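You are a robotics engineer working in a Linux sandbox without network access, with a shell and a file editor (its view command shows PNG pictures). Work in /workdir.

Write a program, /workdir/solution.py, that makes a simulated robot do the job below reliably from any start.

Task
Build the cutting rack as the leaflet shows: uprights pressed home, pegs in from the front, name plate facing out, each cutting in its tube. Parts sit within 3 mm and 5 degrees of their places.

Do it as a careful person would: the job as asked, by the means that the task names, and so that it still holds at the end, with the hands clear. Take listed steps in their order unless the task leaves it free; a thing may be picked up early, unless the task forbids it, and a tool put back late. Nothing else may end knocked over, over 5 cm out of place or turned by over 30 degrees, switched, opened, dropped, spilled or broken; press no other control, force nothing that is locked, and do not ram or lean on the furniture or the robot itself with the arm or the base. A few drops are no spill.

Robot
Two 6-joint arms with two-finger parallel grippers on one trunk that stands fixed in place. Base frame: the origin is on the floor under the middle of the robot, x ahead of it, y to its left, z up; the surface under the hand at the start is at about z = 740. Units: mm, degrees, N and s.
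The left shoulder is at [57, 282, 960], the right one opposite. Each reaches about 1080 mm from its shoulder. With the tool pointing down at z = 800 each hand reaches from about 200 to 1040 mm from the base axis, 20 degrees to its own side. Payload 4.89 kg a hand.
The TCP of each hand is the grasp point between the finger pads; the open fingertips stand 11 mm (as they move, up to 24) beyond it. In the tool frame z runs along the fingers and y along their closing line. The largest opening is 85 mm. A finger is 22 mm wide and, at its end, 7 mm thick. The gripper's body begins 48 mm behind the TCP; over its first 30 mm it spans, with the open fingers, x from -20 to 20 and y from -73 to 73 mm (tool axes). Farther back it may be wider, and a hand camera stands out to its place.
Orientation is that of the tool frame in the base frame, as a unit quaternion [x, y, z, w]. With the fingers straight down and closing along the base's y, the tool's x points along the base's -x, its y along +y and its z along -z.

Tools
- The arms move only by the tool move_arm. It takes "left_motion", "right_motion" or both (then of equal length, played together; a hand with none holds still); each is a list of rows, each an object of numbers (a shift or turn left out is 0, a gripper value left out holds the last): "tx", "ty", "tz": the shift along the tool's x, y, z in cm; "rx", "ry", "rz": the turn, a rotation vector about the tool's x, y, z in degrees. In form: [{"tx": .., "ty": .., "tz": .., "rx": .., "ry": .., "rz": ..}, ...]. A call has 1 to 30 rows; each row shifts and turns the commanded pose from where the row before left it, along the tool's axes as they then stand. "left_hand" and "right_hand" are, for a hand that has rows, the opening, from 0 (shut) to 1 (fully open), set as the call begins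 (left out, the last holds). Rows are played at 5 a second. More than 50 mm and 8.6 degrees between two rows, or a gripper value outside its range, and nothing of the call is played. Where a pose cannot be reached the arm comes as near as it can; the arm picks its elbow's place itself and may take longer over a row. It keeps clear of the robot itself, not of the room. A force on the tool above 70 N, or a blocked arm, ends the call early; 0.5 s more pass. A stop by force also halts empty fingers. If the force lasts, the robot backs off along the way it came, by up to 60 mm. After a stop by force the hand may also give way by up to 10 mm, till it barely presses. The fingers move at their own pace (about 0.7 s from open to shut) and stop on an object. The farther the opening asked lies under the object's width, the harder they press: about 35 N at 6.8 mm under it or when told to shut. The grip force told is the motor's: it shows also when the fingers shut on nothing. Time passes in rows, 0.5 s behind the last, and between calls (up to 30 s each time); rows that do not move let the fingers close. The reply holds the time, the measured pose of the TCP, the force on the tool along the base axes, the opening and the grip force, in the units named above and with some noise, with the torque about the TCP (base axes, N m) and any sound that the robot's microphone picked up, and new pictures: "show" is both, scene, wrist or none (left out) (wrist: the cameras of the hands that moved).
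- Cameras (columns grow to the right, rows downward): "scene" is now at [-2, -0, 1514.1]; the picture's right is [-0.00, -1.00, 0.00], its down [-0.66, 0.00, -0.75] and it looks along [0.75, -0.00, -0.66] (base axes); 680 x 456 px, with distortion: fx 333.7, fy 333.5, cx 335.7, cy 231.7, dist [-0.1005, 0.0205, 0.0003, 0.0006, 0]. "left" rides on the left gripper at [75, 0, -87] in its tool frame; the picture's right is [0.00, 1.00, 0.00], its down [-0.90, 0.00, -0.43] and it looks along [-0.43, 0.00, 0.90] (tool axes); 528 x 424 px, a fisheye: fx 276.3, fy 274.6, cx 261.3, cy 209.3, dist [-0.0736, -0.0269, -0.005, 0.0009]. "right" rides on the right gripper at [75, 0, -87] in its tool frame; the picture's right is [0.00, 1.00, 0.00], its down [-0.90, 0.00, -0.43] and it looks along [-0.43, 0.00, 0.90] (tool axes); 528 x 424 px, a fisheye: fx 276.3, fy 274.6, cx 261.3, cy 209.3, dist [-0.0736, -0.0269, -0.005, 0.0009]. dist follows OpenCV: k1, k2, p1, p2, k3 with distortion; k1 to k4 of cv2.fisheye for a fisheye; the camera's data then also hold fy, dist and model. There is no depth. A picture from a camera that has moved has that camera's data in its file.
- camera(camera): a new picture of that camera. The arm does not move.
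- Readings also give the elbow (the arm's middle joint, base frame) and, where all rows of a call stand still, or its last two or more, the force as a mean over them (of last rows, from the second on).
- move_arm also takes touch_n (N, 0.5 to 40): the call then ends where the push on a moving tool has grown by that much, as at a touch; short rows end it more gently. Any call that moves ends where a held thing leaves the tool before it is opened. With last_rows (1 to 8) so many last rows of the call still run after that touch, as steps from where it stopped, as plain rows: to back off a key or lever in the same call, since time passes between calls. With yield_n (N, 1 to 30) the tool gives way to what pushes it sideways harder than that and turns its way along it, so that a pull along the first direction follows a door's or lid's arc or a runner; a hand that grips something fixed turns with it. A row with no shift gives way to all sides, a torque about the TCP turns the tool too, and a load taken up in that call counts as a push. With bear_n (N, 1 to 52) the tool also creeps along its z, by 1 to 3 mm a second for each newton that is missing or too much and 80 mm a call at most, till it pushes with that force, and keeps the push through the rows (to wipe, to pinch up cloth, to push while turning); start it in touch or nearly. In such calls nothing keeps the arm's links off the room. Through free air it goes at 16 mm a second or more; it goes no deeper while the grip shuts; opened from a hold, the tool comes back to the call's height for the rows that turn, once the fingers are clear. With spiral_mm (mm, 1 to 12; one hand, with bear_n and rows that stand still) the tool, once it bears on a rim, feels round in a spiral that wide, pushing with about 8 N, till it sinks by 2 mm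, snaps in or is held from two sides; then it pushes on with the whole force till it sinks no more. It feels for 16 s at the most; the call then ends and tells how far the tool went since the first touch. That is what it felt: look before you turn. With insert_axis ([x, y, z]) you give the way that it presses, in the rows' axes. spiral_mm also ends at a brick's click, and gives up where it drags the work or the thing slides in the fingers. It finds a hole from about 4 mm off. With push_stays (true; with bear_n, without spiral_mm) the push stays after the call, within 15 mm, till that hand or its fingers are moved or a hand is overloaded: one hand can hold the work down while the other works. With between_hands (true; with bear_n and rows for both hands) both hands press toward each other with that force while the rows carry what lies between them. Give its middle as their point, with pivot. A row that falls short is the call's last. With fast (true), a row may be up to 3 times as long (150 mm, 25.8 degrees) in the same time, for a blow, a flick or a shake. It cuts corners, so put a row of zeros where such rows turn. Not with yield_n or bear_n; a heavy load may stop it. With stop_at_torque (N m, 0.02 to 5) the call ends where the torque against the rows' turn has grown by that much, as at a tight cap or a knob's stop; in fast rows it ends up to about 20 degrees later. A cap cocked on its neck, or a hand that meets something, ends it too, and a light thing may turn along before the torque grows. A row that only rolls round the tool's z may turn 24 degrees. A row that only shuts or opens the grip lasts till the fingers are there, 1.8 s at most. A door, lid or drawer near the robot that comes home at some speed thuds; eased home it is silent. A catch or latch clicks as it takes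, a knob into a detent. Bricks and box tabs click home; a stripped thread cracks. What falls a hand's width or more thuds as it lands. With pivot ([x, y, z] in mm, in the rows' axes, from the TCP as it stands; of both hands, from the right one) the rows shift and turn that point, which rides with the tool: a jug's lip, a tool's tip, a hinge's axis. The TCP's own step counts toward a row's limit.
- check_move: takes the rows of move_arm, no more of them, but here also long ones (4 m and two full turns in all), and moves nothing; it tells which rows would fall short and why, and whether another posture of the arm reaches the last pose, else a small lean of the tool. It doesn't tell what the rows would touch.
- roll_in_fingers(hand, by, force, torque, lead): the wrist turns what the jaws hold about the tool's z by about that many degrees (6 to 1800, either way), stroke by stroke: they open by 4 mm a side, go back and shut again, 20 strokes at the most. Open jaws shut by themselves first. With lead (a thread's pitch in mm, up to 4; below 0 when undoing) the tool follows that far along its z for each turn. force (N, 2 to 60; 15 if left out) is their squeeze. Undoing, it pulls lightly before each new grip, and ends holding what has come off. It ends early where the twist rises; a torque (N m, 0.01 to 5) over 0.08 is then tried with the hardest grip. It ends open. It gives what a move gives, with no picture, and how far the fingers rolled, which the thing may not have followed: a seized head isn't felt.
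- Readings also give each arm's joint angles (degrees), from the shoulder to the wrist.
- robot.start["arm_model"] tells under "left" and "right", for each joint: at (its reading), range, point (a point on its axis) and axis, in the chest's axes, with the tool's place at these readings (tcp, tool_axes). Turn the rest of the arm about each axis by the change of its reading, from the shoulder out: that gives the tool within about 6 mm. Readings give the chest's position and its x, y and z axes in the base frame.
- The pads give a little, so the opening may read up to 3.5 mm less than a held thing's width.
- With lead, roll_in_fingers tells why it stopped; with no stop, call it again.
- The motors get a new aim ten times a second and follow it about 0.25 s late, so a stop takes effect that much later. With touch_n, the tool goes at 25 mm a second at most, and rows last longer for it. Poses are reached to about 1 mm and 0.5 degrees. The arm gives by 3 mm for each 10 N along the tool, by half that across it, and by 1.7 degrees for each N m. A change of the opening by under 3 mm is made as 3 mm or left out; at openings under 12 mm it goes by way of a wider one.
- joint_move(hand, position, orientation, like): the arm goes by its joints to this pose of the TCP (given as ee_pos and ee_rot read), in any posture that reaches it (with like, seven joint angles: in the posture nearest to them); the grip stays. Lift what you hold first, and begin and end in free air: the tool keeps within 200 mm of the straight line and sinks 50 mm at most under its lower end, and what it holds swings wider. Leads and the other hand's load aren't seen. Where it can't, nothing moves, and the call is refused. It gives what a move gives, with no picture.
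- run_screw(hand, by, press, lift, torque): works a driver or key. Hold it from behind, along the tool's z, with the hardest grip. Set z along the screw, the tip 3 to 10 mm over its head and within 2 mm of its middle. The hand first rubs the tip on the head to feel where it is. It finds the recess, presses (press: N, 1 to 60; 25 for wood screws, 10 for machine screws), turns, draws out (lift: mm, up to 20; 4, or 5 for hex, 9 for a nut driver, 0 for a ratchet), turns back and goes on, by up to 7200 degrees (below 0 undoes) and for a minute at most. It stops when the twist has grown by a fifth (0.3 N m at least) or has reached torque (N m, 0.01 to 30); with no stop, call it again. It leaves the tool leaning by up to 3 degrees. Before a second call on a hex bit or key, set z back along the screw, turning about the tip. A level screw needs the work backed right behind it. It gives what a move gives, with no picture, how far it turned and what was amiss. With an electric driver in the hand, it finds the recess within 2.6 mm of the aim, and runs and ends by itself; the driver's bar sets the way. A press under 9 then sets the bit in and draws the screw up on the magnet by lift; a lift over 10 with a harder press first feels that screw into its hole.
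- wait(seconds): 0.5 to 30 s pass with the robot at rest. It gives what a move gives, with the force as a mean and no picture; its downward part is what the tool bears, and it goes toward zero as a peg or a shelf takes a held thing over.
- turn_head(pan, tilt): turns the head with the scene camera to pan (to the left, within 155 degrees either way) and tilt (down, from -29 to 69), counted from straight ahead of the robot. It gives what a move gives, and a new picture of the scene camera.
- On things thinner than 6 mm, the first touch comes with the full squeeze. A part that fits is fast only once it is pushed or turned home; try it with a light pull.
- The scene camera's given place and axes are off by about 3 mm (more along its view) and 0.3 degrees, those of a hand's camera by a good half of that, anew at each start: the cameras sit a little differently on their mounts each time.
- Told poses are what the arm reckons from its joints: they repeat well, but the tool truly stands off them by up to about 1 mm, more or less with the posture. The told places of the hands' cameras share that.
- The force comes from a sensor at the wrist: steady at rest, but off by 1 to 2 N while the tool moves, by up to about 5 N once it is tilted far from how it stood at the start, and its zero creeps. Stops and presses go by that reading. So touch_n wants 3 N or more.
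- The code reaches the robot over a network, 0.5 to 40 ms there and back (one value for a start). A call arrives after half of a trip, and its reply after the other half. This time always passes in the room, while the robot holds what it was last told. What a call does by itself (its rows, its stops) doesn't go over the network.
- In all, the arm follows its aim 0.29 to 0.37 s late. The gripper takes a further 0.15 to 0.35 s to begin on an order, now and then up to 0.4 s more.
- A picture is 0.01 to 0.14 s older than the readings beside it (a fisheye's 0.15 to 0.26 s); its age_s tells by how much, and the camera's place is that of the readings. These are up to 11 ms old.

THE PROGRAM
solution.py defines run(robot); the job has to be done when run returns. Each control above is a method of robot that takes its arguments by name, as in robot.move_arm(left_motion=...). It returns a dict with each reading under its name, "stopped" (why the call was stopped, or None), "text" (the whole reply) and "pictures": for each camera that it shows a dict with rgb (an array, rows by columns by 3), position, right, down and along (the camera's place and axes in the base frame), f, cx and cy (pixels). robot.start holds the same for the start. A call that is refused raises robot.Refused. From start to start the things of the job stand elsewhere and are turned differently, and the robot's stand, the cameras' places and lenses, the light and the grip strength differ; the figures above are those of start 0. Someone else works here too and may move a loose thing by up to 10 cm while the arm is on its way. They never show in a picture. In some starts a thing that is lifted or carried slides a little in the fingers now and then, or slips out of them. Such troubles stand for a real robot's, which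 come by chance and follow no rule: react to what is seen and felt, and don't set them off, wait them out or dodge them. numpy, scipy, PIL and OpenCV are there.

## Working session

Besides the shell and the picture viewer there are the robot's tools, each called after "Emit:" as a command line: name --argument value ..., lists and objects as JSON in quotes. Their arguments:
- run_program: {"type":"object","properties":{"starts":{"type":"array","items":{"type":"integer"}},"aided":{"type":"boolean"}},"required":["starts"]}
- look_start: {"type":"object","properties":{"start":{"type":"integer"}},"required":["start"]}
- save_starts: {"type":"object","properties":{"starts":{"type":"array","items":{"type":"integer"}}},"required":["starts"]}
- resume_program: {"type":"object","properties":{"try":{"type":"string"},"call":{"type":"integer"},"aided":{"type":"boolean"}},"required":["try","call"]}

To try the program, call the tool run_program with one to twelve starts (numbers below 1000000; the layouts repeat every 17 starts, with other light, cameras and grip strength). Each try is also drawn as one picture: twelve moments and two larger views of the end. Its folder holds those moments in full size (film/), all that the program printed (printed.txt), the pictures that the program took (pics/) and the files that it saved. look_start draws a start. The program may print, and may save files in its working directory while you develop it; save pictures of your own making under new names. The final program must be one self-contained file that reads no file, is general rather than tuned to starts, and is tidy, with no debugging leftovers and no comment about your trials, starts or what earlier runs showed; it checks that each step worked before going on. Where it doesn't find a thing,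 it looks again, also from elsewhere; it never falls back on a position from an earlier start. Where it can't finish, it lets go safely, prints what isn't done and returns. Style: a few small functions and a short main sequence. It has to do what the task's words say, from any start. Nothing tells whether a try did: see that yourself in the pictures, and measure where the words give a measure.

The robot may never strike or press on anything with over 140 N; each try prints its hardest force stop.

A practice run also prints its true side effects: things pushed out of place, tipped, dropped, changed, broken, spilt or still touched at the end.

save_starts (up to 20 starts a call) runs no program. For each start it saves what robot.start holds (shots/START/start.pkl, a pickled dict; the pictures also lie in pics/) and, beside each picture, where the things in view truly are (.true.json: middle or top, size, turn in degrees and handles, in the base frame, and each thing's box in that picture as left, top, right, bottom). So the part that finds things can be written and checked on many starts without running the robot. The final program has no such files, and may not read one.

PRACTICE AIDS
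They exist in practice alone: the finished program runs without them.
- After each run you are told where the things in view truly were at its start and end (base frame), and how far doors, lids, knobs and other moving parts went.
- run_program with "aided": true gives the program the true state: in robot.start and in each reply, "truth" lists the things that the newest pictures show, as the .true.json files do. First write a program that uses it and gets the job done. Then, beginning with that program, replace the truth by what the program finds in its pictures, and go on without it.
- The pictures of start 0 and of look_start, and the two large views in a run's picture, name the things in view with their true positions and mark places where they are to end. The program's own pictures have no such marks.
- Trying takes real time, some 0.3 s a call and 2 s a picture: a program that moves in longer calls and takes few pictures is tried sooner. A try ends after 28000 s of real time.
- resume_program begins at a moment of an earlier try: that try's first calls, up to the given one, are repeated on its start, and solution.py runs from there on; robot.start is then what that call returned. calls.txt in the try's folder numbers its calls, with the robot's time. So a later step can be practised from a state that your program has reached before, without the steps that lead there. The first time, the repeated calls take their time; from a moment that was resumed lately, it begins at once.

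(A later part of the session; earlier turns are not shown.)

```bash
cd /workdir && ls && wc -l src/*.py && cat mk.sh && cat src/g_job.py
```

```text
__pycache__
dev
ev.sh
ev2.sh
lg.sh
mk.sh
pics
runs
shots
solution.py
src
src_c3
start0
tmp
  115 src/a_geo.py
   60 src/b_shapes.py
   20 src/b_shapes2.py
  172 src/b_shapes3.py
  261 src/c_view.py
  101 src/d_bench.py
  117 src/e_arm.py
   89 src/f_job.py
  511 src/g_job.py
 1446 total
#!/bin/bash
# usage: mk.sh [STOP] [RESUME]   |  mk.sh final
cd /workdir
if [ "$1" = final ]; then cat src/*.py > solution.py; else
{ cat src/*.py; echo; echo "STOP=${1:-99}; RESUME='${2}'; DROPS=[${DROPS}]; COLLECT=${COLLECT:-0}; TILT=${TILT:-0}; TRIALS=[${TRIALS}]"; cat dev/wrap.py $EXTRA; } > solution.py; fi
python3 -m py_compile solution.py && wc -l solution.py
# ---------------------------------------------------------------- the job

HOVER = 70
STOPOVER = 10   # the cost of gripping a part anew
STEADY = (0.25, 0.5, 0.25, 0.3, 0.3, 0.3)
HANGING = (1.5, 0.5, 4, 1.5, 6, 0.3)
ON_MOUNT = (1.5, 1.5, 2, 0.3, 0.3, 0.3)
STAND_OFF = {DARK_RAIL: (-75, 0, 0), GREEN_RAIL: (-75, 0, 0), PLATE: (-25, 0, 0), PEG: (0, 0, 12)}
LAST_STEP = {DARK_RAIL: 44.5, GREEN_RAIL: 32.5}   # the height over its seat where a rail meets the last chamfer
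KIT = {UPRIGHT: 2, DARK_RAIL: 1, GREEN_RAIL: 1, PEG: 2, PLATE: 1, TUBE: 6, CUTTING: 6}
LOOSE_THINGS = (GREEN_RAIL, DARK_RAIL, HOLDER, HOLDER, BLOCK, BLOCK, STAND, PEG, PEG)


class Job:
    def __init__(self, robot):
        self.robot, self.bench = robot, Bench()
        self.arms = [Arm(robot, "left"), Arm(robot, "right")]
        self.base = self.busy = None
        self.done = []

    # ------------------------------------------------------------ getting about

    def travel(self, arm, goal):
        if self.busy not in (None, arm):
            self.park(self.busy)
        self.busy = arm
        stop = arm.follow(plan_route(self.bench, arm, goal))
        if stop:
            raise Trouble(f"a move ended early: {stop}")

    def park(self, arm):
        self.travel(arm, tool_at(480, arm.sign * 520, 1080))
        self.busy = None

    def handiest(self, tool):
        return max(self.arms, key=lambda arm: arm.spare(tool))

    def look_from(self, arm, tool):
        self.travel(arm, tool)
        return arm.look()

    def head_view(self):
        return View(self.robot.turn_head(pan=0, tilt=42)["pictures"]["scene"], np.eye(4), NO_BOXES)

    # ------------------------------------------------------------ finding things

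    def survey(self):
        """Finds the base, sets the hands' cameras right by it, and then finds all the rest."""
        for arm in self.arms:
            self.park(arm)
        views = [self.head_view()]
        self.base = self.bench.add(BASE, at(*BENCH.mean(0), TABLE))
        self.find(self.base, views, self.base.pose[:3, 3])
        for arm in self.arms:
            self.calibrate(arm)
            x, y = self.base.pose[:2, 3]
            views += [self.look_from(arm, tool_at(x - 110, y + arm.sign * aside, 1060, 0, -10)) for aside in (110, 380)]
        for kind in LOOSE_THINGS:
            self.find(self.bench.add(kind, at()), views, self.base.pose[:3, 3])
        for kind in RAILS:
            self.bench.add(REST, self.bench.all(kind)[0].pose @ at(z=-12))
        cuttings = self.bench.all(CUTTING)
        scores = [[leafiness(cutting, plant, views) for plant in PLANT_ORDER] for cutting in cuttings]
        for cutting, i in zip(cuttings, linear_sum_assignment(scores, maximize=True)[1]):
            cutting.plant = PLANT_ORDER[i]

    def look_at(self, point):
        """A view of a point from above, by the hand that reaches there best."""
        tool = tool_at(point[0] - 25, point[1], max(highest(self.bench.boxes()), TABLE + 140) + 60, 0, -10)
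        return self.look_from(self.handiest(tool), tool)

    def find(self, thing, views, near):
        """Searches the views for a thing, then the table from close by, beginning near a point."""
        spots = [apply(self.base.pose, np.array((x, y, 0))) for x in (-130, 0, 110) for y in range(-480, 481, 160)]
        for spot in (None, *sorted(spots, key=lambda spot: norm(spot - near))):
            if self.bench.search(thing, views if spot is None else [self.look_at(spot)]):
                if thing.kind is not PEG:
                    return
                if self.bench.search(thing, [self.look_at(thing.pose[:3, 3])], around(thing, 25)):
                    return
        raise Trouble(f"the {thing.kind.name} is not to be found")

    def calibrate(self, arm):
        """Learns how the camera sits on its hand from four views of the base."""
        base, views = self.base, []
        for aside, height, yaw in ((150, 200, 0), (60, 150, 90), (60, 90, 0), (60, 90, -90)):
            views.append(self.look_from(arm, tool_at(*base.pose[:3, 3] + (-20, arm.sign * aside, height), yaw=yaw)))
            self.bench.fit(base, views[-1:], on_table(BASE, 7))
        for scale in (1, 0.3):
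            spread = scale * np.array((*on_table(BASE, 2), *ON_MOUNT))
            motion, mount, support = align(base.edges, views, grown(base.boxes, -1.5), base.pose, spread)
            if support < BASE.least_fit:
                raise Trouble(f"the {arm.side} camera's views of the base do not agree")
            base.pose, arm.mount = motion @ base.pose, arm.mount @ mount
            for view in views:
                view.pose = view.pose @ mount

    def locate(self, thing, view):
        """Measures a thing anew, after the one that it stands on; tells whether that one is found."""
        root = thing.root
        support = self.bench.fit(root, [view], on_table(root.kind, 2))
        return support > root.kind.least_fit or (
            root.kind.colour is not None and self.bench.search(root, [view], around(root, 130), support + 0.2))

    def shows(self, part, view):
        """Measures a part anew; tells whether the view shows it in its seat."""
        if not self.locate(part, view):
            return False
        fits = (self.bench.fit(part, [view], scale * IN_SEAT, part.pose) for scale in (1, 2))
        return part.seat.owner is None or any(support > part.kind.least_fit for support in fits)

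    def confirms(self, part, view):
        """Tells whether a part is in its seat beyond doubt; the edges of other things can pass for half of it."""
        if not self.shows(part, view):
            return False
        if part.kind in RAILS:
            return self.bench.fit(part, [view], IN_SEAT, part.pose) > 0.62
        if part.kind is PLATE:
            return facing(part.pose, [view]) > 0.4
        return not part.plant or leafiness(part, part.plant, [view]) > 0.15

    def check_hold(self, plan, part, view):
        """Measures how the part sits in the fingers: as before, or slid down and drooping."""
        if not plan.holds():
            raise Trouble(f"the {part.kind.name} is not in the fingers")
        pads = plan.arm.pose @ at(z=fingertip(plan.width) - 6)
        level = unit(np.cross(pads[:3, 1], -Z))
        pads[:3, 0], pads[:3, 2] = level, np.cross(level, pads[:3, 1])
        before, sliding = part.pose, (0.5, 0.8, 4, 0.3, part.kind.swing, 0.3)
        support, best = self.bench.fit(part, [view], STEADY, pads), part.seat
        for sunk in range(0, 31, 5) if part.kind in (UPRIGHT, TUBE) and support < 0.7 else (0,):
            part.pose = pose(sunk * pads[:3, 2]) @ before
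            slid = max(self.bench.fit(part, [view], sliding, pads) for _ in range(2))
            if slid >= support + part.kind.doubt:
                support, best = slid, part.seat
        part.seat = best
        if 0 < max(support, slid) < part.kind.least_fit:    # 0: it is out of sight
            raise Trouble(f"the {part.kind.name} has moved in the fingers")

    def measure(self, plan, part, seat):
        """Measures the held part and its seat in one picture; tells whether the seat is found."""
        view = plan.arm.look()
        self.check_hold(plan, part, view)
        if seat.owner is None:
            return True
        found = self.locate(seat.owner, view)
        if found and seat.owner.seat.owner:
            self.bench.fit(seat.owner, [view], IN_SEAT, seat.owner.pose)
        return found

    # ------------------------------------------------------------ moving parts

    def pick(self, plan, part):
        arm, planned = plan.arm, part.pose

        def aim(height):
            if not self.shows(part, arm.look()) or distance(planned, part.pose) > 6 or angle(planned, part.pose) > 6:
                raise Trouble(f"the {part.kind.name} is not where it was")
            arm.slide(at(z=height) @ part.pose @ plan.tool)

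        def snag(what):
            part.snags += (plan.tool,)
            return Trouble(f"the {part.kind.name} {what}")

        self.travel(arm, at(z=HOVER) @ part.pose @ plan.tool)
        arm.grip(plan.opening)
        aim(HOVER)
        if arm.slide(part.pose @ plan.tool, touch_n=6):
            raise snag("has something in the fingers' way")
        aim(0)
        arm.grip(plan.width - part.kind.squeeze - 0.4 * len(part.snags[1:]))
        if not plan.holds():
            raise snag("is not between the fingers")
        miss = inv(arm.pose) @ part.pose @ plan.tool
        held = pose(miss[:3, 3] * (X + Z), rotvec(miss) * Y) @ inv(plan.tool)   # the pads centre and square it
        origin, floor, part.seat = part.seat, lowest(part.boxes), Seat(arm, held)
        arm.slide(origin.exit @ arm.pose, touch_n=25)
        self.check_hold(plan, part, arm.look())
        if lowest(part.boxes) < floor + 2 or distance(part.seat.place, held) > 10:
            arm.slide(inv(origin.exit) @ arm.pose, touch_n=4)
            part.seat = origin
            raise snag("does not come up with the hand")

    def place(self, plan, part, seat):
        arm, in_rack = plan.arm, seat.owner is not None and seat.owner.root is self.base
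        stand_off = pose(STAND_OFF.get(part.kind, (0, 0, 0))) if in_rack else at()
        special = {PEG: self.push_in, DARK_RAIL: self.thread, GREEN_RAIL: self.thread} if in_rack else {}
        insert = special.get(part.kind, self.lower_in)
        for _ in range(3):
            self.travel(arm, stand_off @ entrance(part, seat))
            known, is_in = self.base.pose, False
            if not self.measure(plan, part, seat):
                raise Trouble(f"the {seat.owner.root.kind.name} is not where it was")
            if part.kind in RAILS and distance(known, self.base.pose) < 2.5 and angle(known, self.base.pose) < 1:
                self.base.pose = known  # a held rail hides too much of the rack for a fine measure
            arm.slide(stand_off @ entrance(part, seat), touch_n=12)
            try:
                is_in = insert(plan, part, seat)
            finally:
                if not is_in:
                    arm.slide(seat.exit @ arm.pose, touch_n=25)
            if is_in:
                break
            self.check_hold(plan, part, arm.look())
        else:
            raise Trouble(f"the {part.kind.name} does not go in")
        part.seat = seat
        self.release(plan)
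        if in_rack and part.kind is UPRIGHT:
            self.press(arm, part)
        if not (self.confirms(part, arm.look()) or self.confirms(part, self.look_at(part.pose[:3, 3]))):
            raise Trouble(f"the {part.kind.name} is not seen in its place")

    def lower_in(self, plan, part, seat):
        """Lowers a part into its seat, and feels round where it catches; tells whether it is in."""
        arm, left = plan.arm, np.inf
        line_up(arm, part, seat)
        if seat.owner is None:
            arm.shift(to_go(part, seat) - 6 * Z, 1.5, touch_n=4)
            return True
        for _ in range(6):
            arm.shift(to_go(part, seat) - Z, 2.5, touch_n=part.kind.touch)
            self.measure(plan, part, seat)
            before, left = left, -to_go(part, seat)[2]
            if left < part.kind.slack:
                return norm(to_go(part, seat)[:2]) < 4
            if left > before - 1:
                if part.kind is CUTTING:
                    break
                arm.feel_in()
        return False

    def thread(self, plan, rail, seat):
        """Eases a rail down the uprights, giving way to them; tells whether they hold it.

        Where an end hangs on a step, the rail is levelled and swayed. Where it binds below the
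        steps, it is left to slide the rest, since pushing on would wedge it.
        """
        arm, hangs, reached, step = plan.arm, 0, np.inf, LAST_STEP[rail.kind]
        line_up(arm, rail, seat)
        free = arm.settle().strain
        for _ in range(45):
            xs, ys, heights = apply(inv(seat.pose) @ arm.relief(free) @ rail.pose, np.outer(UPRIGHT_YS, Y)).T
            askew, guided = np.ptp(heights) > 4.5, heights < step - 3.5
            hangs, reached = hangs + askew, min(reached, heights.max())
            if reached < 2.5 or askew and (guided.all() or hangs > 8):
                break
            xs[heights > step] = 0     # an end that is still free is aimed at its upright anew
            yaw = np.degrees((xs[1] - xs[0]) / np.ptp(ys))
            middle = seat.pose @ at(xs.mean(), ys.mean(), reached - (1 if askew else 4), yaw)
            path = arm.line(arm.pose, middle @ inv(rail.seat.place), 0.4 if hangs else 1)
            sways = (0.9 if hangs and not guided.all() else 0) * np.sin(np.arange(len(path))[::-1] * np.pi / 2)
            arm.follow([turn(by * Z, middle[:3, 3]) @ tool for by, tool in zip(sways, path)], yield_n=1.5, touch_n=12)
            self.check_hold(plan, rail, arm.look())
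        return guided.any()

    def push_in(self, plan, peg, seat):
        """Slides a peg into its hole, a little high so that its head clears the rail; tells whether it is in."""
        arm = plan.arm
        arm.slide(at(z=0.8) @ entrance(peg, seat), 2, touch_n=4)
        rise = (at(z=0.8) @ entrance(peg, seat) - arm.pose)[2, 3]
        for depth in (-23, 1, 1, 1, 1):
            x, y, _ = (seat.pose @ at(depth) - peg.pose)[:3, 3]
            arm.shift((x, y, rise), 1.5, touch_n=4)
            self.measure(plan, peg, seat)
            left = to_go(peg, seat) @ seat.pose[:3, 0]
            if not 1.5 < left < 27.5:
                break
            rise = 0.5 if depth > 0 and left > 17 else 0
            if left < 17:   # let go for a moment, a wedged peg lines up with its hole
                arm.grip(plan.opening)
                arm.grip(plan.width - PEG.squeeze)
        return left < 4

    def release(self, plan):
        plan.arm.grip(plan.opening)
        plan.arm.slide(plan.arm.within_reach(at(z=HOVER) @ plan.arm.pose), 8)

    def press(self, arm, upright):
        """Presses an upright home with the shut fingers."""
        home = upright.pose @ at(z=104 + fingertip(0)) @ DOWN
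        self.travel(arm, at(z=25) @ home)
        arm.grip(0)
        for _ in range(3):
            arm.slide(home, 2, touch_n=5)
            arm.follow([arm.pose] * 20, bear_n=50)
            proud = arm.pose[2, 3] - home[2, 3]
            for _ in range(2):  # the first move only takes the push off
                arm.slide(at(z=HOVER) @ home, 12)
            if proud < 2:
                return
        raise Trouble("the upright does not snap home")

    def stopovers(self, part):
        """The free seats where a part may be put down to be gripped anew."""
        kind, base = part.kind, self.base.pose
        if kind is CUTTING:
            seats = [Seat(tube, at(z=120), (0, 0, 74)) for tube in self.bench.all(TUBE)]
            seats += [Seat(block, place, (0, 0, rise))
                      for block in self.bench.all(BLOCK) for _, place, rise in CONTENTS[BLOCK]]
            return [seat for seat in seats if min(distance(seat.pose, t.pose) for t in self.bench.all(CUTTING)) > 20]
        if kind is GREEN_RAIL:
            return [Seat(None, self.bench.all(REST)[0].pose @ at(z=12))]
        rests = [lying(kind, rotation) for rotation in kind.rests]
        rests = sorted(rests, key=lambda rest: -rest[2, :3] @ part.pose[2, :3])[:1] + rests[:2] * (kind is PEG)
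        spots = [at(-150, y, 0, yaw) for y in (-170, 170) for yaw in range(0, 360, 45)]
        if kind is UPRIGHT:
            spots = [at(-22, y, 24, yaw) for y in (-110, 110) for yaw in ALONG_X]
        places = [base @ spot @ rest for spot in spots for rest in rests]
        others = self.bench.boxes(without=[part, self.base])
        seats = [Seat(None, place) for place in places if gaps(place @ kind.boxes, others).min() > 9]
        if kind is PLATE:
            seats += [Seat(self.bench.all(STAND)[0], at(z=12, yaw=yaw), (0, 0, 20)) for yaw in ALONG_Y]
        return seats

    def next_move(self, part, goal):
        """The plan for the part's next move and where that ends: at the goal or on the cheapest way there."""
        stops = [seat for seat in self.stopovers(part) if distance(seat.pose, goal.pose) > 20]
        ways = dict.fromkeys([goal, *stops], (np.inf, Plan(np.inf), goal))   # effort, first plan, first stop
        here, effort, first = part.seat, 0, ()
        while here is not goal:
            for there in ways:
                spent = effort + (0 if there is goal else STOPOVER ** 2)
                allowed = min(ways[there][0], ways[goal][0]) - spent
                unsure = part.kind is PEG and here.pose[2, 3] > TABLE + 0.5   # only a flat peg is measured finely
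                if allowed > 0 and not (unsure and there is goal):
                    plan = plan_grip(self.bench, self.arms, part, here, there, np.sqrt(allowed))
                    if plan.arm:
                        ways[there] = spent + plan.cost ** 2, *(first or (plan, there))
            here = min(ways, key=lambda seat: ways[seat][0])
            effort, *first = ways.pop(here)
        return first

    def free(self, kind, plant=None):
        return [thing for thing in self.bench.all(kind) if thing not in self.done and thing.plant == plant]

    def source(self, kind, goal, plant=None):
        """The handiest free part of a kind that a hand can bring to the goal, if there is one."""
        parts = sorted(self.free(kind, plant),
                       key=lambda part: part.pose[0, 3] if plant else distance(part.pose, goal.pose))
        return next((part for part in parts if self.next_move(part, goal)[0].arm), None)

    def put_back(self, plan, part, seat):
        """Returns a held part to a seat; failing that, lowers it until it stands on something."""
        try:
            self.place(plan, part, seat)
        except Trouble:
            if part.seat.owner is plan.arm and plan.holds():
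                plan.arm.shift((TABLE - lowest(part.boxes) - 5) * Z, touch_n=4)

    def recover(self, plan, part, seats):
        """Frees the hand after a trouble, and finds the part again: in one of the seats or fallen."""
        if part.seat.owner is plan.arm and plan.holds():
            self.put_back(plan, part, seats[0])
        last = part.pose
        if part.seat.owner is plan.arm:
            part.seat = seats[0]
        self.release(plan)
        seats = sorted((seat for seat in seats if seat.owner), key=lambda seat: distance(seat.pose, last))
        if not any(self.sits_in(part, seat) for seat in seats):
            if not (part.kind in RAILS and seats and self.unwedge(part, seats[0])):
                self.retrieve(part, last)
            near = (seat for seat in seats if distance(seat.pose, part.pose) < 2 and angle(seat.pose, part.pose) < 2)
            part.seat = next(near, part.seat)
        if part.kind is UPRIGHT and part.seat.owner is self.base:
            self.press(plan.arm, part)

    def sits_in(self, part, seat):
        part.seat = NOWHERE
        view = self.look_at(seat.pose[:3, 3])
        if not self.locate(seat.owner, view):
            self.find(seat.owner.root, [view], seat.pose[:3, 3])
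            view = self.look_at(seat.pose[:3, 3])
        part.seat = seat
        return self.confirms(part, view)

    def unwedge(self, rail, seat):
        """Frees a rail that hangs askew on the uprights by pressing where it is high; tells whether it is on them."""
        for push in (12, 12, 18, 18, 24, 30, None):
            view, fits = self.look_at(seat.pose[:3, 3]), []
            for height, roll in product(range(0, 81, 10), (0, 15, -15)):
                rail.seat = Seat(None, seat.pose @ pose(height * Z, roll * Y))
                fits += [(self.bench.fit(rail, [view], HANGING, rail.pose), rail.pose) for _ in range(2)]
            support, rail.pose = max(fits, key=itemgetter(0))
            if support < 0.7 or distance(rail.pose, seat.pose) < 2 or not push:
                return support >= 0.7
            slope = rail.pose[2, :2]
            high = np.rint(slope / (0.1, 0.02)).clip(-1, 1) * (20, 104)
            tool = tool_at(*apply(rail.pose, np.array((*high, 8))) + fingertip(0) * Z, yaw=yaw_of(seat.pose))
            arm = self.handiest(tool)
            self.travel(arm, at(z=HOVER) @ tool)
            arm.grip(0)
            arm.slide(at(z=6) @ tool, touch_n=6)
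            arm.slide(at(z=-2 * slope @ high - 5) @ tool, 1, touch_n=push)
            arm.slide(at(z=HOVER) @ tool, 8)

    def retrieve(self, part, last):
        """Looks from five sides where a part was last, and then ever farther from there."""
        kind, part.seat = part.kind, NOWHERE
        if kind in (TUBE, CUTTING):
            raise Trouble(f"a {kind.name} has fallen")
        spots = [self.base.pose @ at(x, y) for x in (-100, 110) for y in range(-440, 441, 220)]
        for spot in (last, *sorted(spots, key=lambda spot: distance(spot, last))):
            views = [self.look_at(spot[:3, 3] + aside) for aside in (0, 130 * Y, 110 * X, -130 * Y, -110 * X)]
            if self.bench.trace(part, views, pose(spot[:3, 3], rotvec(last))):
                twins = [part.pose @ twin for twin in kind.twins]
                if kind is PLATE:
                    twins = sorted(twins, key=lambda twin: facing(twin, views))[2:]
                part.pose = min(twins, key=lambda twin: angle(twin, last))
                return
        raise Trouble(f"the {kind.name} is lost")

    def install(self, kind, goal, plant=None):
        """Brings a part to its place in the rack, setting about it anew after each trouble."""
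        part = self.source(kind, goal, plant) or self.free(kind, plant)[0]
        for _ in range(12):
            if kind is UPRIGHT and part.seat.owner is None:    # so that the hand will lean over free room
                twins = [part.pose @ twin for twin in kind.twins]
                part.pose = min(twins, key=lambda twin: twin[2, :2] @ np.sign(goal.place[:2, 3]))
            origin, (plan, seat) = part.seat, self.next_move(part, goal)
            if plan.arm is None:
                raise Trouble(f"there is no way to grip the {kind.name}")
            try:
                if kind in RAILS and seat is goal:
                    self.locate(self.base, self.look_from(plan.arm, goal.exit @ goal.pose @ plan.tool))
                self.pick(plan, part)
                self.place(plan, part, seat)
            except Trouble as trouble:
                print(f"{trouble}; trying again".capitalize())
                self.recover(plan, part, [origin, seat])
            if part.seat.owner is goal.owner and distance(part.pose, goal.pose) < 3:
                self.done.append(part)
                return part
        raise Trouble(f"the {kind.name} could not be put in its place")

    def ease(self, goal, plant):
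        """How easily the hand that is nearest to a cutting reaches its goal."""
        cutting = min(self.free(CUTTING, plant), key=lambda part: part.pose[0, 3])
        arm = min(self.arms, key=lambda arm: norm(arm.shoulder - cutting.pose[:3, 3]))
        return arm.spare(goal.pose @ DOWN)

    def build(self):
        base = self.base
        uprights = [self.install(UPRIGHT, Seat(base, at(5, y, 24), (0, 0, 28))) for y in UPRIGHT_YS]
        self.install(DARK_RAIL, Seat(base, at(5, 0, 48.7), (0, 0, 90)))
        green = self.install(GREEN_RAIL, Seat(base, at(5, 0, 94), (0, 0, 45)))
        for upright in uprights:
            self.install(PEG, Seat(upright, at(-8, 0, 78.2), (-38, 0, 0)))
        self.install(PLATE, Seat(base, at(-32.5, 0, 24), (0, 0, 20)))
        tubes = [self.install(TUBE, Seat(green, at(0, y, -87), (0, 0, 106))) for y in TUBE_YS]
        goals = [(Seat(tube, at(z=120), (0, 0, 74)), plant) for tube, plant in zip(tubes, PLANT_ORDER)]
        goals.sort(key=lambda entry: self.ease(*entry))
        while goals:
            possible = (i for i, entry in enumerate(goals) if self.source(CUTTING, *entry))
            self.install(CUTTING, *goals.pop(next(possible, 0)))


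def lying(kind, rotation):
    """The pose of a part, so turned, that rests with its middle over the origin."""
    place = rotation @ at(*-kind.middle)
    return at(z=-lowest(place @ kind.boxes)) @ place


def share_of(hue, tolerance, view, points):
    """The share of the points at which a view has about that hue."""
    hues = (view.colours(points[None])[0] - view.table_colour)[:, :2]
    return np.nan_to_num(np.exp(-(norm(hues - hue[:2], axis=1) / tolerance) ** 2)).mean()


def leafiness(cutting, plant, views):
    """How much of the place of a cutting's leaves has that plant's colour, from 0 to 1."""
    leaves = apply(cutting.pose, np.array(list(product((-2, 0, 2), range(-9, 10, 3), range(20, 52, 4)))))
    return np.mean([share_of(LEAVES[plant], 0.3, view, leaves) for view in views])


def facing(plate, views):
    """How much of a name plate at that pose has the colour of the face that should show, from 0 to 1."""
    face = apply(plate, np.array(list(product((0,), range(-36, 37, 4), range(12, 28, 3)))))
    hues = [PLATE_FRONT if apply(inv(plate), view.eye)[0] < 0 else PLATE_BACK for view in views]
    return np.mean([share_of(hue, 0.15, view, face) for hue, view in zip(hues, views)])


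def entrance(part, seat):
    """The pose of the hand that holds a part just outside its seat."""
    return seat.exit @ seat.pose @ inv(part.seat.place)


def line_up(arm, part, seat):
    """Brings a held part exactly before its seat. The joints stick and slip, so each move misses a little."""
    for allowed in np.geomspace(0.5, 2, 10):
        if abs(seat.exit @ seat.pose @ part.kind.boxes - part.boxes)[:, :2].sum(2).max() < allowed:
            return
        arm.slide(entrance(part, seat), touch_n=12)


def to_go(part, seat):
    return (seat.pose - part.pose)[:3, 3]


def run(robot):
    job = Job(robot)
    try:
        job.survey()
        job.build()
        print("The rack is built.")
    except Trouble as trouble:
        missing = Counter(KIT) - Counter(part.kind for part in job.done)
        print(f"Giving up: {trouble}. Not in place:", ", ".join(f"{n} x {kind.name}" for kind, n in missing.items()))
    with suppress(Trouble):
        job.park(job.busy or job.arms[0])
```

```bash
cd /workdir && cat src/a_geo.py src/b_shapes.py src/b_shapes2.py src/b_shapes3.py
```

```text
"""Builds the cutting rack of the leaflet.

Every thing on the table is a small model: boxes for clearance and sight lines, edges for
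measuring. Colour finds a thing, its edges fix its pose. Each part is measured before it is
gripped, in the fingers, and again in its place. Units are mm, degrees and N; poses are 4x4.
"""
from collections import Counter
from contextlib import suppress
from dataclasses import dataclass
from functools import cached_property, lru_cache
from itertools import islice, product
from operator import itemgetter

import cv2
import numpy as np
from numpy.linalg import inv, norm
from scipy.ndimage import gaussian_filter1d, maximum_filter
from scipy.optimize import linear_sum_assignment
from scipy.spatial.transform import Rotation

TABLE = 740.0
BENCH = np.array([(540, -650), (1120, 650)])
PLAN, PLAN_STEP = BENCH + [(-90, -120), (90, 120)], 2.5
X, Y, Z = np.eye(3)
CUBE = np.array(list(product((-1, 1), repeat=3)))
NO_BOXES = np.zeros((0, 4, 4))


class Trouble(Exception):
    """A step went otherwise than planned."""


# ---------------------------------------------------------------- geometry

def pose(position=(0, 0, 0), rotvec=(0, 0, 0)):
    result = np.eye(4)
    result[:3, :3] = Rotation.from_rotvec(rotvec, degrees=True).as_matrix()
    result[:3, 3] = position
    return result


def at(x=0, y=0, z=0, yaw=0):
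    return pose((x, y, z), (0, 0, yaw))


DOWN = pose(rotvec=(0, 180, 0))


def apply(frame, points):
    return points @ frame[:3, :3].T + frame[:3, 3]


def unit(vectors):
    return vectors / (norm(vectors, axis=-1, keepdims=True) + 1e-9)


def rotvec(frame):
    return Rotation.from_matrix(frame[:3, :3]).as_rotvec(degrees=True)


def yaw_of(frame):
    return np.degrees(np.arctan2(frame[1, 0], frame[0, 0]))


def distance(a, b):
    return norm(a[:3, 3] - b[:3, 3])


def angle(a, b):
    return norm(rotvec(inv(a) @ b))


def turn(rotvec, centre):
    return pose(centre, rotvec) @ pose(np.negative(centre))


def box(x, y, z):
    """The matrix that maps the cube -1..1 to a box; each side is a range or a half width."""
    spans = np.array([(-s, s) if np.isscalar(s) else s for s in (x, y, z)], float)
    return at(*spans.mean(1)) @ np.diag([*abs(spans[:, 1] - spans[:, 0]) / 2, 1])


def grown(boxes, margin):
    half = norm(boxes[:, :3, :3], axis=1, keepdims=True)
    result = boxes.copy()
    result[:, :3, :3] *= np.maximum(half + margin, 0.2) / half
    return result


def gaps(some, others):
    """The gap between each of some boxes and each of the others, or less; below 0 they overlap."""
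    a, b = np.broadcast_arrays(some[:, None, :3], others[None, :, :3])
    result = (abs(a[..., 3] - b[..., 3]) - abs(a[..., :3]).sum(-1) - abs(b[..., :3]).sum(-1)).max(-1)
    near = result < 10
    a, b = a[near], b[near]
    edges_a, edges_b = (unit(m[..., :3].swapaxes(1, 2)) for m in (a, b))
    across = np.cross(edges_a[:, :, None], edges_b[:, None]).reshape(-1, 9, 3)
    axes = np.concatenate([edges_a, edges_b, unit(across + 1e-6)], axis=1)
    apart = abs(axes @ (a[..., 3:] - b[..., 3:]))[..., 0]
    result[near] = (apart - abs(axes @ a[..., :3]).sum(-1) - abs(axes @ b[..., :3]).sum(-1)).max(-1)
    return result


def hidden(eye, points, boxes):
    """Tells for each point whether one of the boxes lies between it and the eye."""
    result = np.zeros(points.shape[:-1], bool)
    for to_cube in inv(boxes):
        start = apply(to_cube, eye)
        way = apply(to_cube, points) - start + 1e-12
        low, high = (-1 - start) / way, (1 - start) / way
        enter, leave = np.minimum(low, high).max(-1), np.maximum(low, high).min(-1)
        result |= (enter < leave) & (enter < 1) & (leave > 0)
    return result


# ---------------------------------------------------------------- shapes
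# An edge is a row of samples, each a point, the edge's direction and its two faces' normals.

SQUARE = np.array([(1, -1), (1, 1), (-1, 1), (-1, -1)])
ROUND = np.array([(np.cos(a), np.sin(a)) for a in np.radians(np.arange(0, 360, 15))])


def edge(start, end, normal_a, normal_b):
    length = norm(end - start)
    count = int(np.clip(length / 3, 1, 6 + length / 12))
    return [(start + (end - start) * (i + 1) / (count + 1), unit(end - start), normal_a, normal_b)
            for i in range(count)]


def shell(outline, *levels):
    """The edges of a solid that has the outline at each level (z, half size in x, half size in y)."""
    levels = [(levels[0][0], 0, 0), *levels, (levels[-1][0], 0, 0)]
    rings = np.array([[(a * u, b * v, z) for u, v in outline] for z, a, b in levels], float)
    ahead = np.roll(rings, -1, axis=1)
    faces = unit(np.cross(ahead[1:] - rings[:-1], rings[1:] - ahead[:-1]))
    samples = []
    for i, k in product(range(1, len(levels) - 1), range(len(outline))):
        samples += edge(rings[i, k], ahead[i, k], faces[i - 1, k], faces[i, k])
        if i < len(levels) - 2 and levels[i + 1][0] - levels[i][0] > 4:
            samples += edge(rings[i, k], rings[i + 1, k], faces[i, k - 1], faces[i, k])
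    return np.array(samples)


def hole(outline, a, b, x=0, y=0, z=0):
    """The rim of a hole in an upward face."""
    ring = np.array([(x + a * u, y + b * v, z) for u, v in outline], float)
    return np.array([sample for p, q in zip(ring, np.roll(ring, -1, axis=0))
                     for sample in edge(p, q, Z, np.zeros(3))])


def moved(frame, edges):
    result = edges @ frame[:3, :3].T
    result[:, 0] += frame[:3, 3]
    return result


def slab(a, b, low, high, x=0):
    return moved(at(x), shell(SQUARE, (low, a, b), (high, a, b)))


def grips(width, centres, yaws, depths, pitches, leans=(0,), shift=0, frame=np.eye(4)):
    """Ways to hold a part, each (cost, width, tool pose in the part's frame).

    The pads meet the part at a centre (x, y, z, cost), that deep from their tips. Pitch turns
    the tool about its closing line, lean tilts that line, and a pitched pad meets the part
    nearer to its lower corner by `shift` for each degree.
    """
    ways = []
    for (*centre, cost), yaw, depth, pitch, lean in product(centres, yaws, depths, pitches, leans):
        tool = frame @ at(*centre, yaw) @ DOWN @ pose(rotvec=(lean, 0, 0)) @ pose(rotvec=(0, pitch, 0))
        cost += (lean / 5) ** 2 + (max(depths) - depth) / 3
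        ways.append((cost, width, tool @ at(np.clip(shift * pitch, -10.4, 10.4), 0, depth - fingertip(width))))
    return ways


def fingertip(opening):
    """How far the fingertips stand beyond the TCP."""
    return np.sqrt(57 ** 2 - (opening / 2 - 5.7) ** 2) - 32.5


@lru_cache
def hand_boxes(opening):
    """The gripper in its tool frame: fingers and links, then palm, body, lamp and camera."""
    gap, tip = opening / 2, fingertip(opening)
    finger = [box(11, (gap, gap + 7.5), (tip - 38, tip)),
              box(8, (gap + 7, gap + 13.5), (tip - 38, tip - 4)),
              box(19.5, (gap, gap + 14), (tip - 56, tip - 33)),
              box(14, (gap + 13, gap + 31), (tip - 52, tip - 36)),
              box(19.5, (0.85 * gap, gap + 34), (tip - 66, tip - 52)),
              box(19.5, (0, 58 + gap / 3), (-95, tip - 66))]
    body = [box(20, 42, (-100, -48)), box(38, 38, (-290, -78)),
            box((-58, -30), 20, (-122, -81)), box((60, 101), 22, (-118, -82))]
    return np.array([*finger, *(at(yaw=180) @ part for part in finger), *body])


# ---------------------------------------------------------------- the kit
# A thing's frame has z up, x from the rack's front to its back and y along the rack.
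# Colours are log(red / green), log(blue / green) and log(green), less those of the table.

@dataclass(eq=False)
class Kind:
    name: str
    boxes: list
    edges: list
    colour: tuple = None
    grain: float = 11       # the step of the search for it
    yaws: float = 45        # how far from square it may stand
    grips: list = ()
    squeeze: float = 8      # how far under its width the fingers are sent
    swing: float = 1        # how far it may turn as it slides between the pads
    touch: float = 12       # the push that ends a stroke into its seat
    slack: float = 2        # how far short of its seat it may be let go
    least_fit: float = 0.5  # the share of its edges that must show
    doubt: float = 0.08     # how many more of them must show for a slide in the fingers to count
    tender: slice = slice(0)    # the boxes that the fingers must keep off
    rests: tuple = ()       # how it is turned when it lies loose
    alike: tuple = ()       # the axes about which half a turn leaves its shape the same

    @cached_property
    def corners(self):
        return np.concatenate([apply(part, CUBE) for part in self.boxes])

    @cached_property
    def middle(self):
        return (self.corners.min(0) + self.corners.max(0)) / 2

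    @cached_property
    def levers(self):
        """How far it reaches from each axis through its middle."""
        return np.array([norm(np.cross(self.corners - self.middle, axis), axis=1).max() for axis in (X, Y, Z)])

    @cached_property
    def twins(self):
        return [np.eye(4), *(turn(180 * axis, self.middle) for axis in self.alike)]


DARK_WOOD, LIGHT_WOOD, GREEN_PAINT = (0.42, -0.28, -0.55), (0.31, -0.36, 0.1), (-0.23, -0.34, -0.15)
PLATE_COLOURS = PLATE_FRONT, PLATE_BACK, PLATE_GLARE = (0.14, -0.15, 0), (-0.05, -0.16, -0.85), (0.09, -0.07, 0.5)
LEAVES = {"pothos": (0.02, -0.95), "inch plant": (0.46, 0.23), "coleus": (1.05, -0.16)}
PLANT_ORDER = ["pothos", "inch plant", "coleus"] * 2
TUBE_YS, UPRIGHT_YS = (130, 78, 26, -26, -78, -130), (175, -175)
ALONG_X, ALONG_Y = (90, -90), (0, 180)
PITCHES, STEEP = range(-50, 51, 10), [side * pitch for side in (1, -1) for pitch in range(35, 121, 5)]


def rail(name, window, colour):
    edges = [slab(26, 200, 0, 8), *(hole(ROUND, 13.1, 13.1, 0, y, 8) for y in TUBE_YS),
             *(hole(SQUARE, window, 13.5, 0, y, 8) for y in UPRIGHT_YS)]
    centres = [(0, y, 4, (y / 38) ** 2) for y in range(-156, 157, 26)]
    ways = grips(52, centres, ALONG_X, (8, 6), range(-40, 41, 10), range(-12, 13, 3), shift=0.12)
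    ways += grips(52, [(0, y, z, cost + 8) for _, y, z, cost in centres], ALONG_X, (3, 1.5), (0,), (-6, 0, 6))
    ways += grips(26, [(0, 0, 4, 14)], ALONG_Y, (2.5, 1), (0,))     # a finger in each of the middle holes
    return Kind(name, [box(26, 200, (0, 8))], edges, colour, grips=ways, swing=4, alike=(X, Y, Z))


BASE = Kind("base", [box(40, 200, (0, 24)), box((-39, -26), 47, (24, 32))],
            [slab(40, 200, 0, 24), *(hole(ROUND, 13.1, 13.1, 5, y, 24) for y in TUBE_YS),
             *(hole(SQUARE, 8.35, 13.35, 5, y, 24) for y in UPRIGHT_YS)], DARK_WOOD, least_fit=0.4)
RAILS = DARK_RAIL, GREEN_RAIL = rail("dark rail", 16.5, DARK_WOOD), rail("green rail", 8.5, GREEN_PAINT)
REST = Kind("rail rest", [box(35, (96, 112), (0, 12)), box(35, (-112, -96), (0, 12)), box(10, 96, (0, 5))],
            [], LIGHT_WOOD)
HOLDER = Kind("tube holder", [box((-125, 125), 33, (0, 30))], [slab(125, 33, 0, 30)], LIGHT_WOOD)
BLOCK = Kind("cutting block", [box(90, 35, (0, 75))], [slab(90, 35, 0, 75)], LIGHT_WOOD, yaws=90)
STAND = Kind("plate stand", [box(20, 50, (0, 12)), box(6.5, 47, (12, 20))], [slab(20, 50, 0, 12)],
             LIGHT_WOOD, grain=6, yaws=90)
UPRIGHT = Kind(
    "upright",
    [box(8, 13, (-16, 0)), box(24, 13, (0, 24.7)), box(16, 13, (24.7, 70)), box(8, 13, (70, 104))],
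    [shell(SQUARE, (-16, 6, 11), (-14, 8, 13), (0, 8, 13)), slab(24, 13, 0, 24.7),
     shell(SQUARE, (24.7, 16, 13), (66.6, 16, 13), (70, 14, 11)),
     shell(SQUARE, (70, 8, 13), (100, 8, 13), (104, 5.6, 10.6)),
     *(moved(pose((0, 0, 84), (0, side, 0)), hole(SQUARE, 6.6, 6.5, z=8)) for side in (90, -90))],
    LIGHT_WOOD, slack=12, alike=(Z,),
    rests=[pose(rotvec=(0, 90 + tip, 0)) @ at(yaw=roll) for roll, tip in ((0, 11), (90, 0), (180, 11), (270, 0))],
    grips=grips(26, [(0, 0, 85, 0)], ALONG_Y, (18,), PITCHES)
    + [way for z, half in ((12, 24), (50, 16), (90, 8))
       for way in grips(26, [(0, 0, z, 8 + abs(z - 50) / 20)], ALONG_Y, (8, 3, 8 - half), STEEP)
       + grips(2 * half, [(0, 0, z, 8 + abs(z - 50) / 20)], ALONG_X, (8, 3, -5), STEEP)])
PEG = Kind(
    "peg", [box((-18, 0), 10, (0, 18)), box((0, 30), 6, (0, 12))],
    [slab(8.5, 9.7, 0.3, 17.3, x=-9.4),
     moved(pose((0, 0, 6.1), (0, 90, 0)), shell(SQUARE, (-0.9, 5.9, 5.9), (27.2, 5.9, 5.9), (30, 3.5, 3.5)))],
    DARK_WOOD, grain=4, yaws=180, swing=4, doubt=0.25,
    rests=[pose(rotvec=(0, tip, 0)) @ pose(rotvec=(roll, 0, 0))
           for roll, tip in ((0, 0), (0, -90), (90, 8), (180, 12), (270, 8))],
    grips=grips(20, [(-13.5, 0, 10, 0)], ALONG_Y, (8, 6, 4), PITCHES)
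    + [way for roll in (0, 90, 180, 270)
       for way in grips(48, [(6, y, 6, 2 + abs(y)) for y in (0, 6, -6)], ALONG_X, (4.5, 3), range(-40, 41, 10),
                        shift=0.15, frame=turn(roll * X, 6 * Z))
       + grips(18 if roll % 180 else 20, [(-8, 0, 10, 8), (-9, 0, 12, 8), (-6, 0, 9, 8)], ALONG_Y, (0,),
               range(-65, 66, 5), frame=turn(roll * X, 9 * Z))])
PLATE = Kind(
    "name plate", [box(1.5, 40, (0, 30))], [slab(1.5, 40, 0, 30)],
    least_fit=0.4, alike=(X, Y, Z), rests=[pose(rotvec=side * Y) for side in (90, -90)],
    grips=grips(80, [(x, 0, 22, abs(x) / 4) for x in (0, -4, -7)], ALONG_Y, (8, 6), PITCHES)
    + [way for flat in (pose(15 * Z, 90 * Y), pose(15 * Z, -90 * Y))
       for way in grips(80, [(0, 0, 0, 8)], ALONG_Y, (0.6,), range(-45, 46, 15), shift=1, frame=at(z=7) @ flat)
       + grips(30, [(0, y, 0, 8 + abs(y) / 10) for y in range(-36, 37, 18)], ALONG_X, (0.6,), range(-30, 31, 15),
               (0, 6, -6), shift=1, frame=flat)])
TUBE = Kind("tube", [box(10.3, 10.3, (0, 120))], [hole(ROUND, r, r, z=120.3) for r in (12.4, 10.8)],
            swing=0.2, least_fit=0.6,
            grips=grips(25, [(0, 0, 108, 0)], range(0, 360, 30), (13, 10, 7), range(-30, 31, 10)))
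CUTTING = Kind(
    "cutting", [box(3, 3, (-66, -12)), box(8, 8, (-12, 0)), box(11.3, 11.3, (0, 11)),
                box(3, 18.5, (15, 44)), box(3, 12, (44, 54)), box(3, 7, (54, 62))],
    [shell(ROUND, (0, 13.5, 13.8), (11.6, 13.3, 13.6))],
    squeeze=1.7, swing=0.6, touch=5, slack=4, least_fit=0.25, tender=slice(3, None),
    grips=grips(28, [(0, 0, 6, 0)], [side + yaw for side in ALONG_X for yaw in range(-30, 31, 10)],
                (3.5, 2.5), range(-42, 43, 7), (0, 4, -4), shift=0.18))


@dataclass(eq=False)
class Seat:
    """A place on the table (no owner), on a thing or in a hand, and the straight way out of it."""
    owner: object
    place: np.ndarray
    way: tuple = (0, 0, 30)

    @property
    def frame(self):
        return np.eye(4) if self.owner is None else self.owner.pose

    @property
    def pose(self):
        return self.frame @ self.place

    @property
    def exit(self):
        return pose(self.frame[:3, :3] @ self.way)


@dataclass(eq=False)
class Thing:
    kind: Kind
    seat: Seat
    plant: str = None
    snags: tuple = ()       # the grips that have failed on it

    @property
    def pose(self):
        return self.seat.pose

    @pose.setter
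    def pose(self, value):
        self.seat = Seat(self.seat.owner, inv(self.seat.frame) @ value, self.seat.way)

    @property
    def boxes(self):
        return self.pose @ np.array(self.kind.boxes)

    @property
    def edges(self):
        return moved(self.pose, np.concatenate(self.kind.edges))

    @property
    def root(self):
        return self.seat.owner.root if isinstance(self.seat.owner, Thing) else self


NOWHERE = Seat(None, at())
CONTENTS = {
    HOLDER: [(UPRIGHT, at(85, 0, 30), 30), *((TUBE, at(x, 0, 8), 35) for x in (-100, -45, 10))],
    BLOCK: [(CUTTING, at(x, 0, 75), 74) for x in (-60, 0, 60)],
    STAND: [(PLATE, at(z=12), 20)],
}
```

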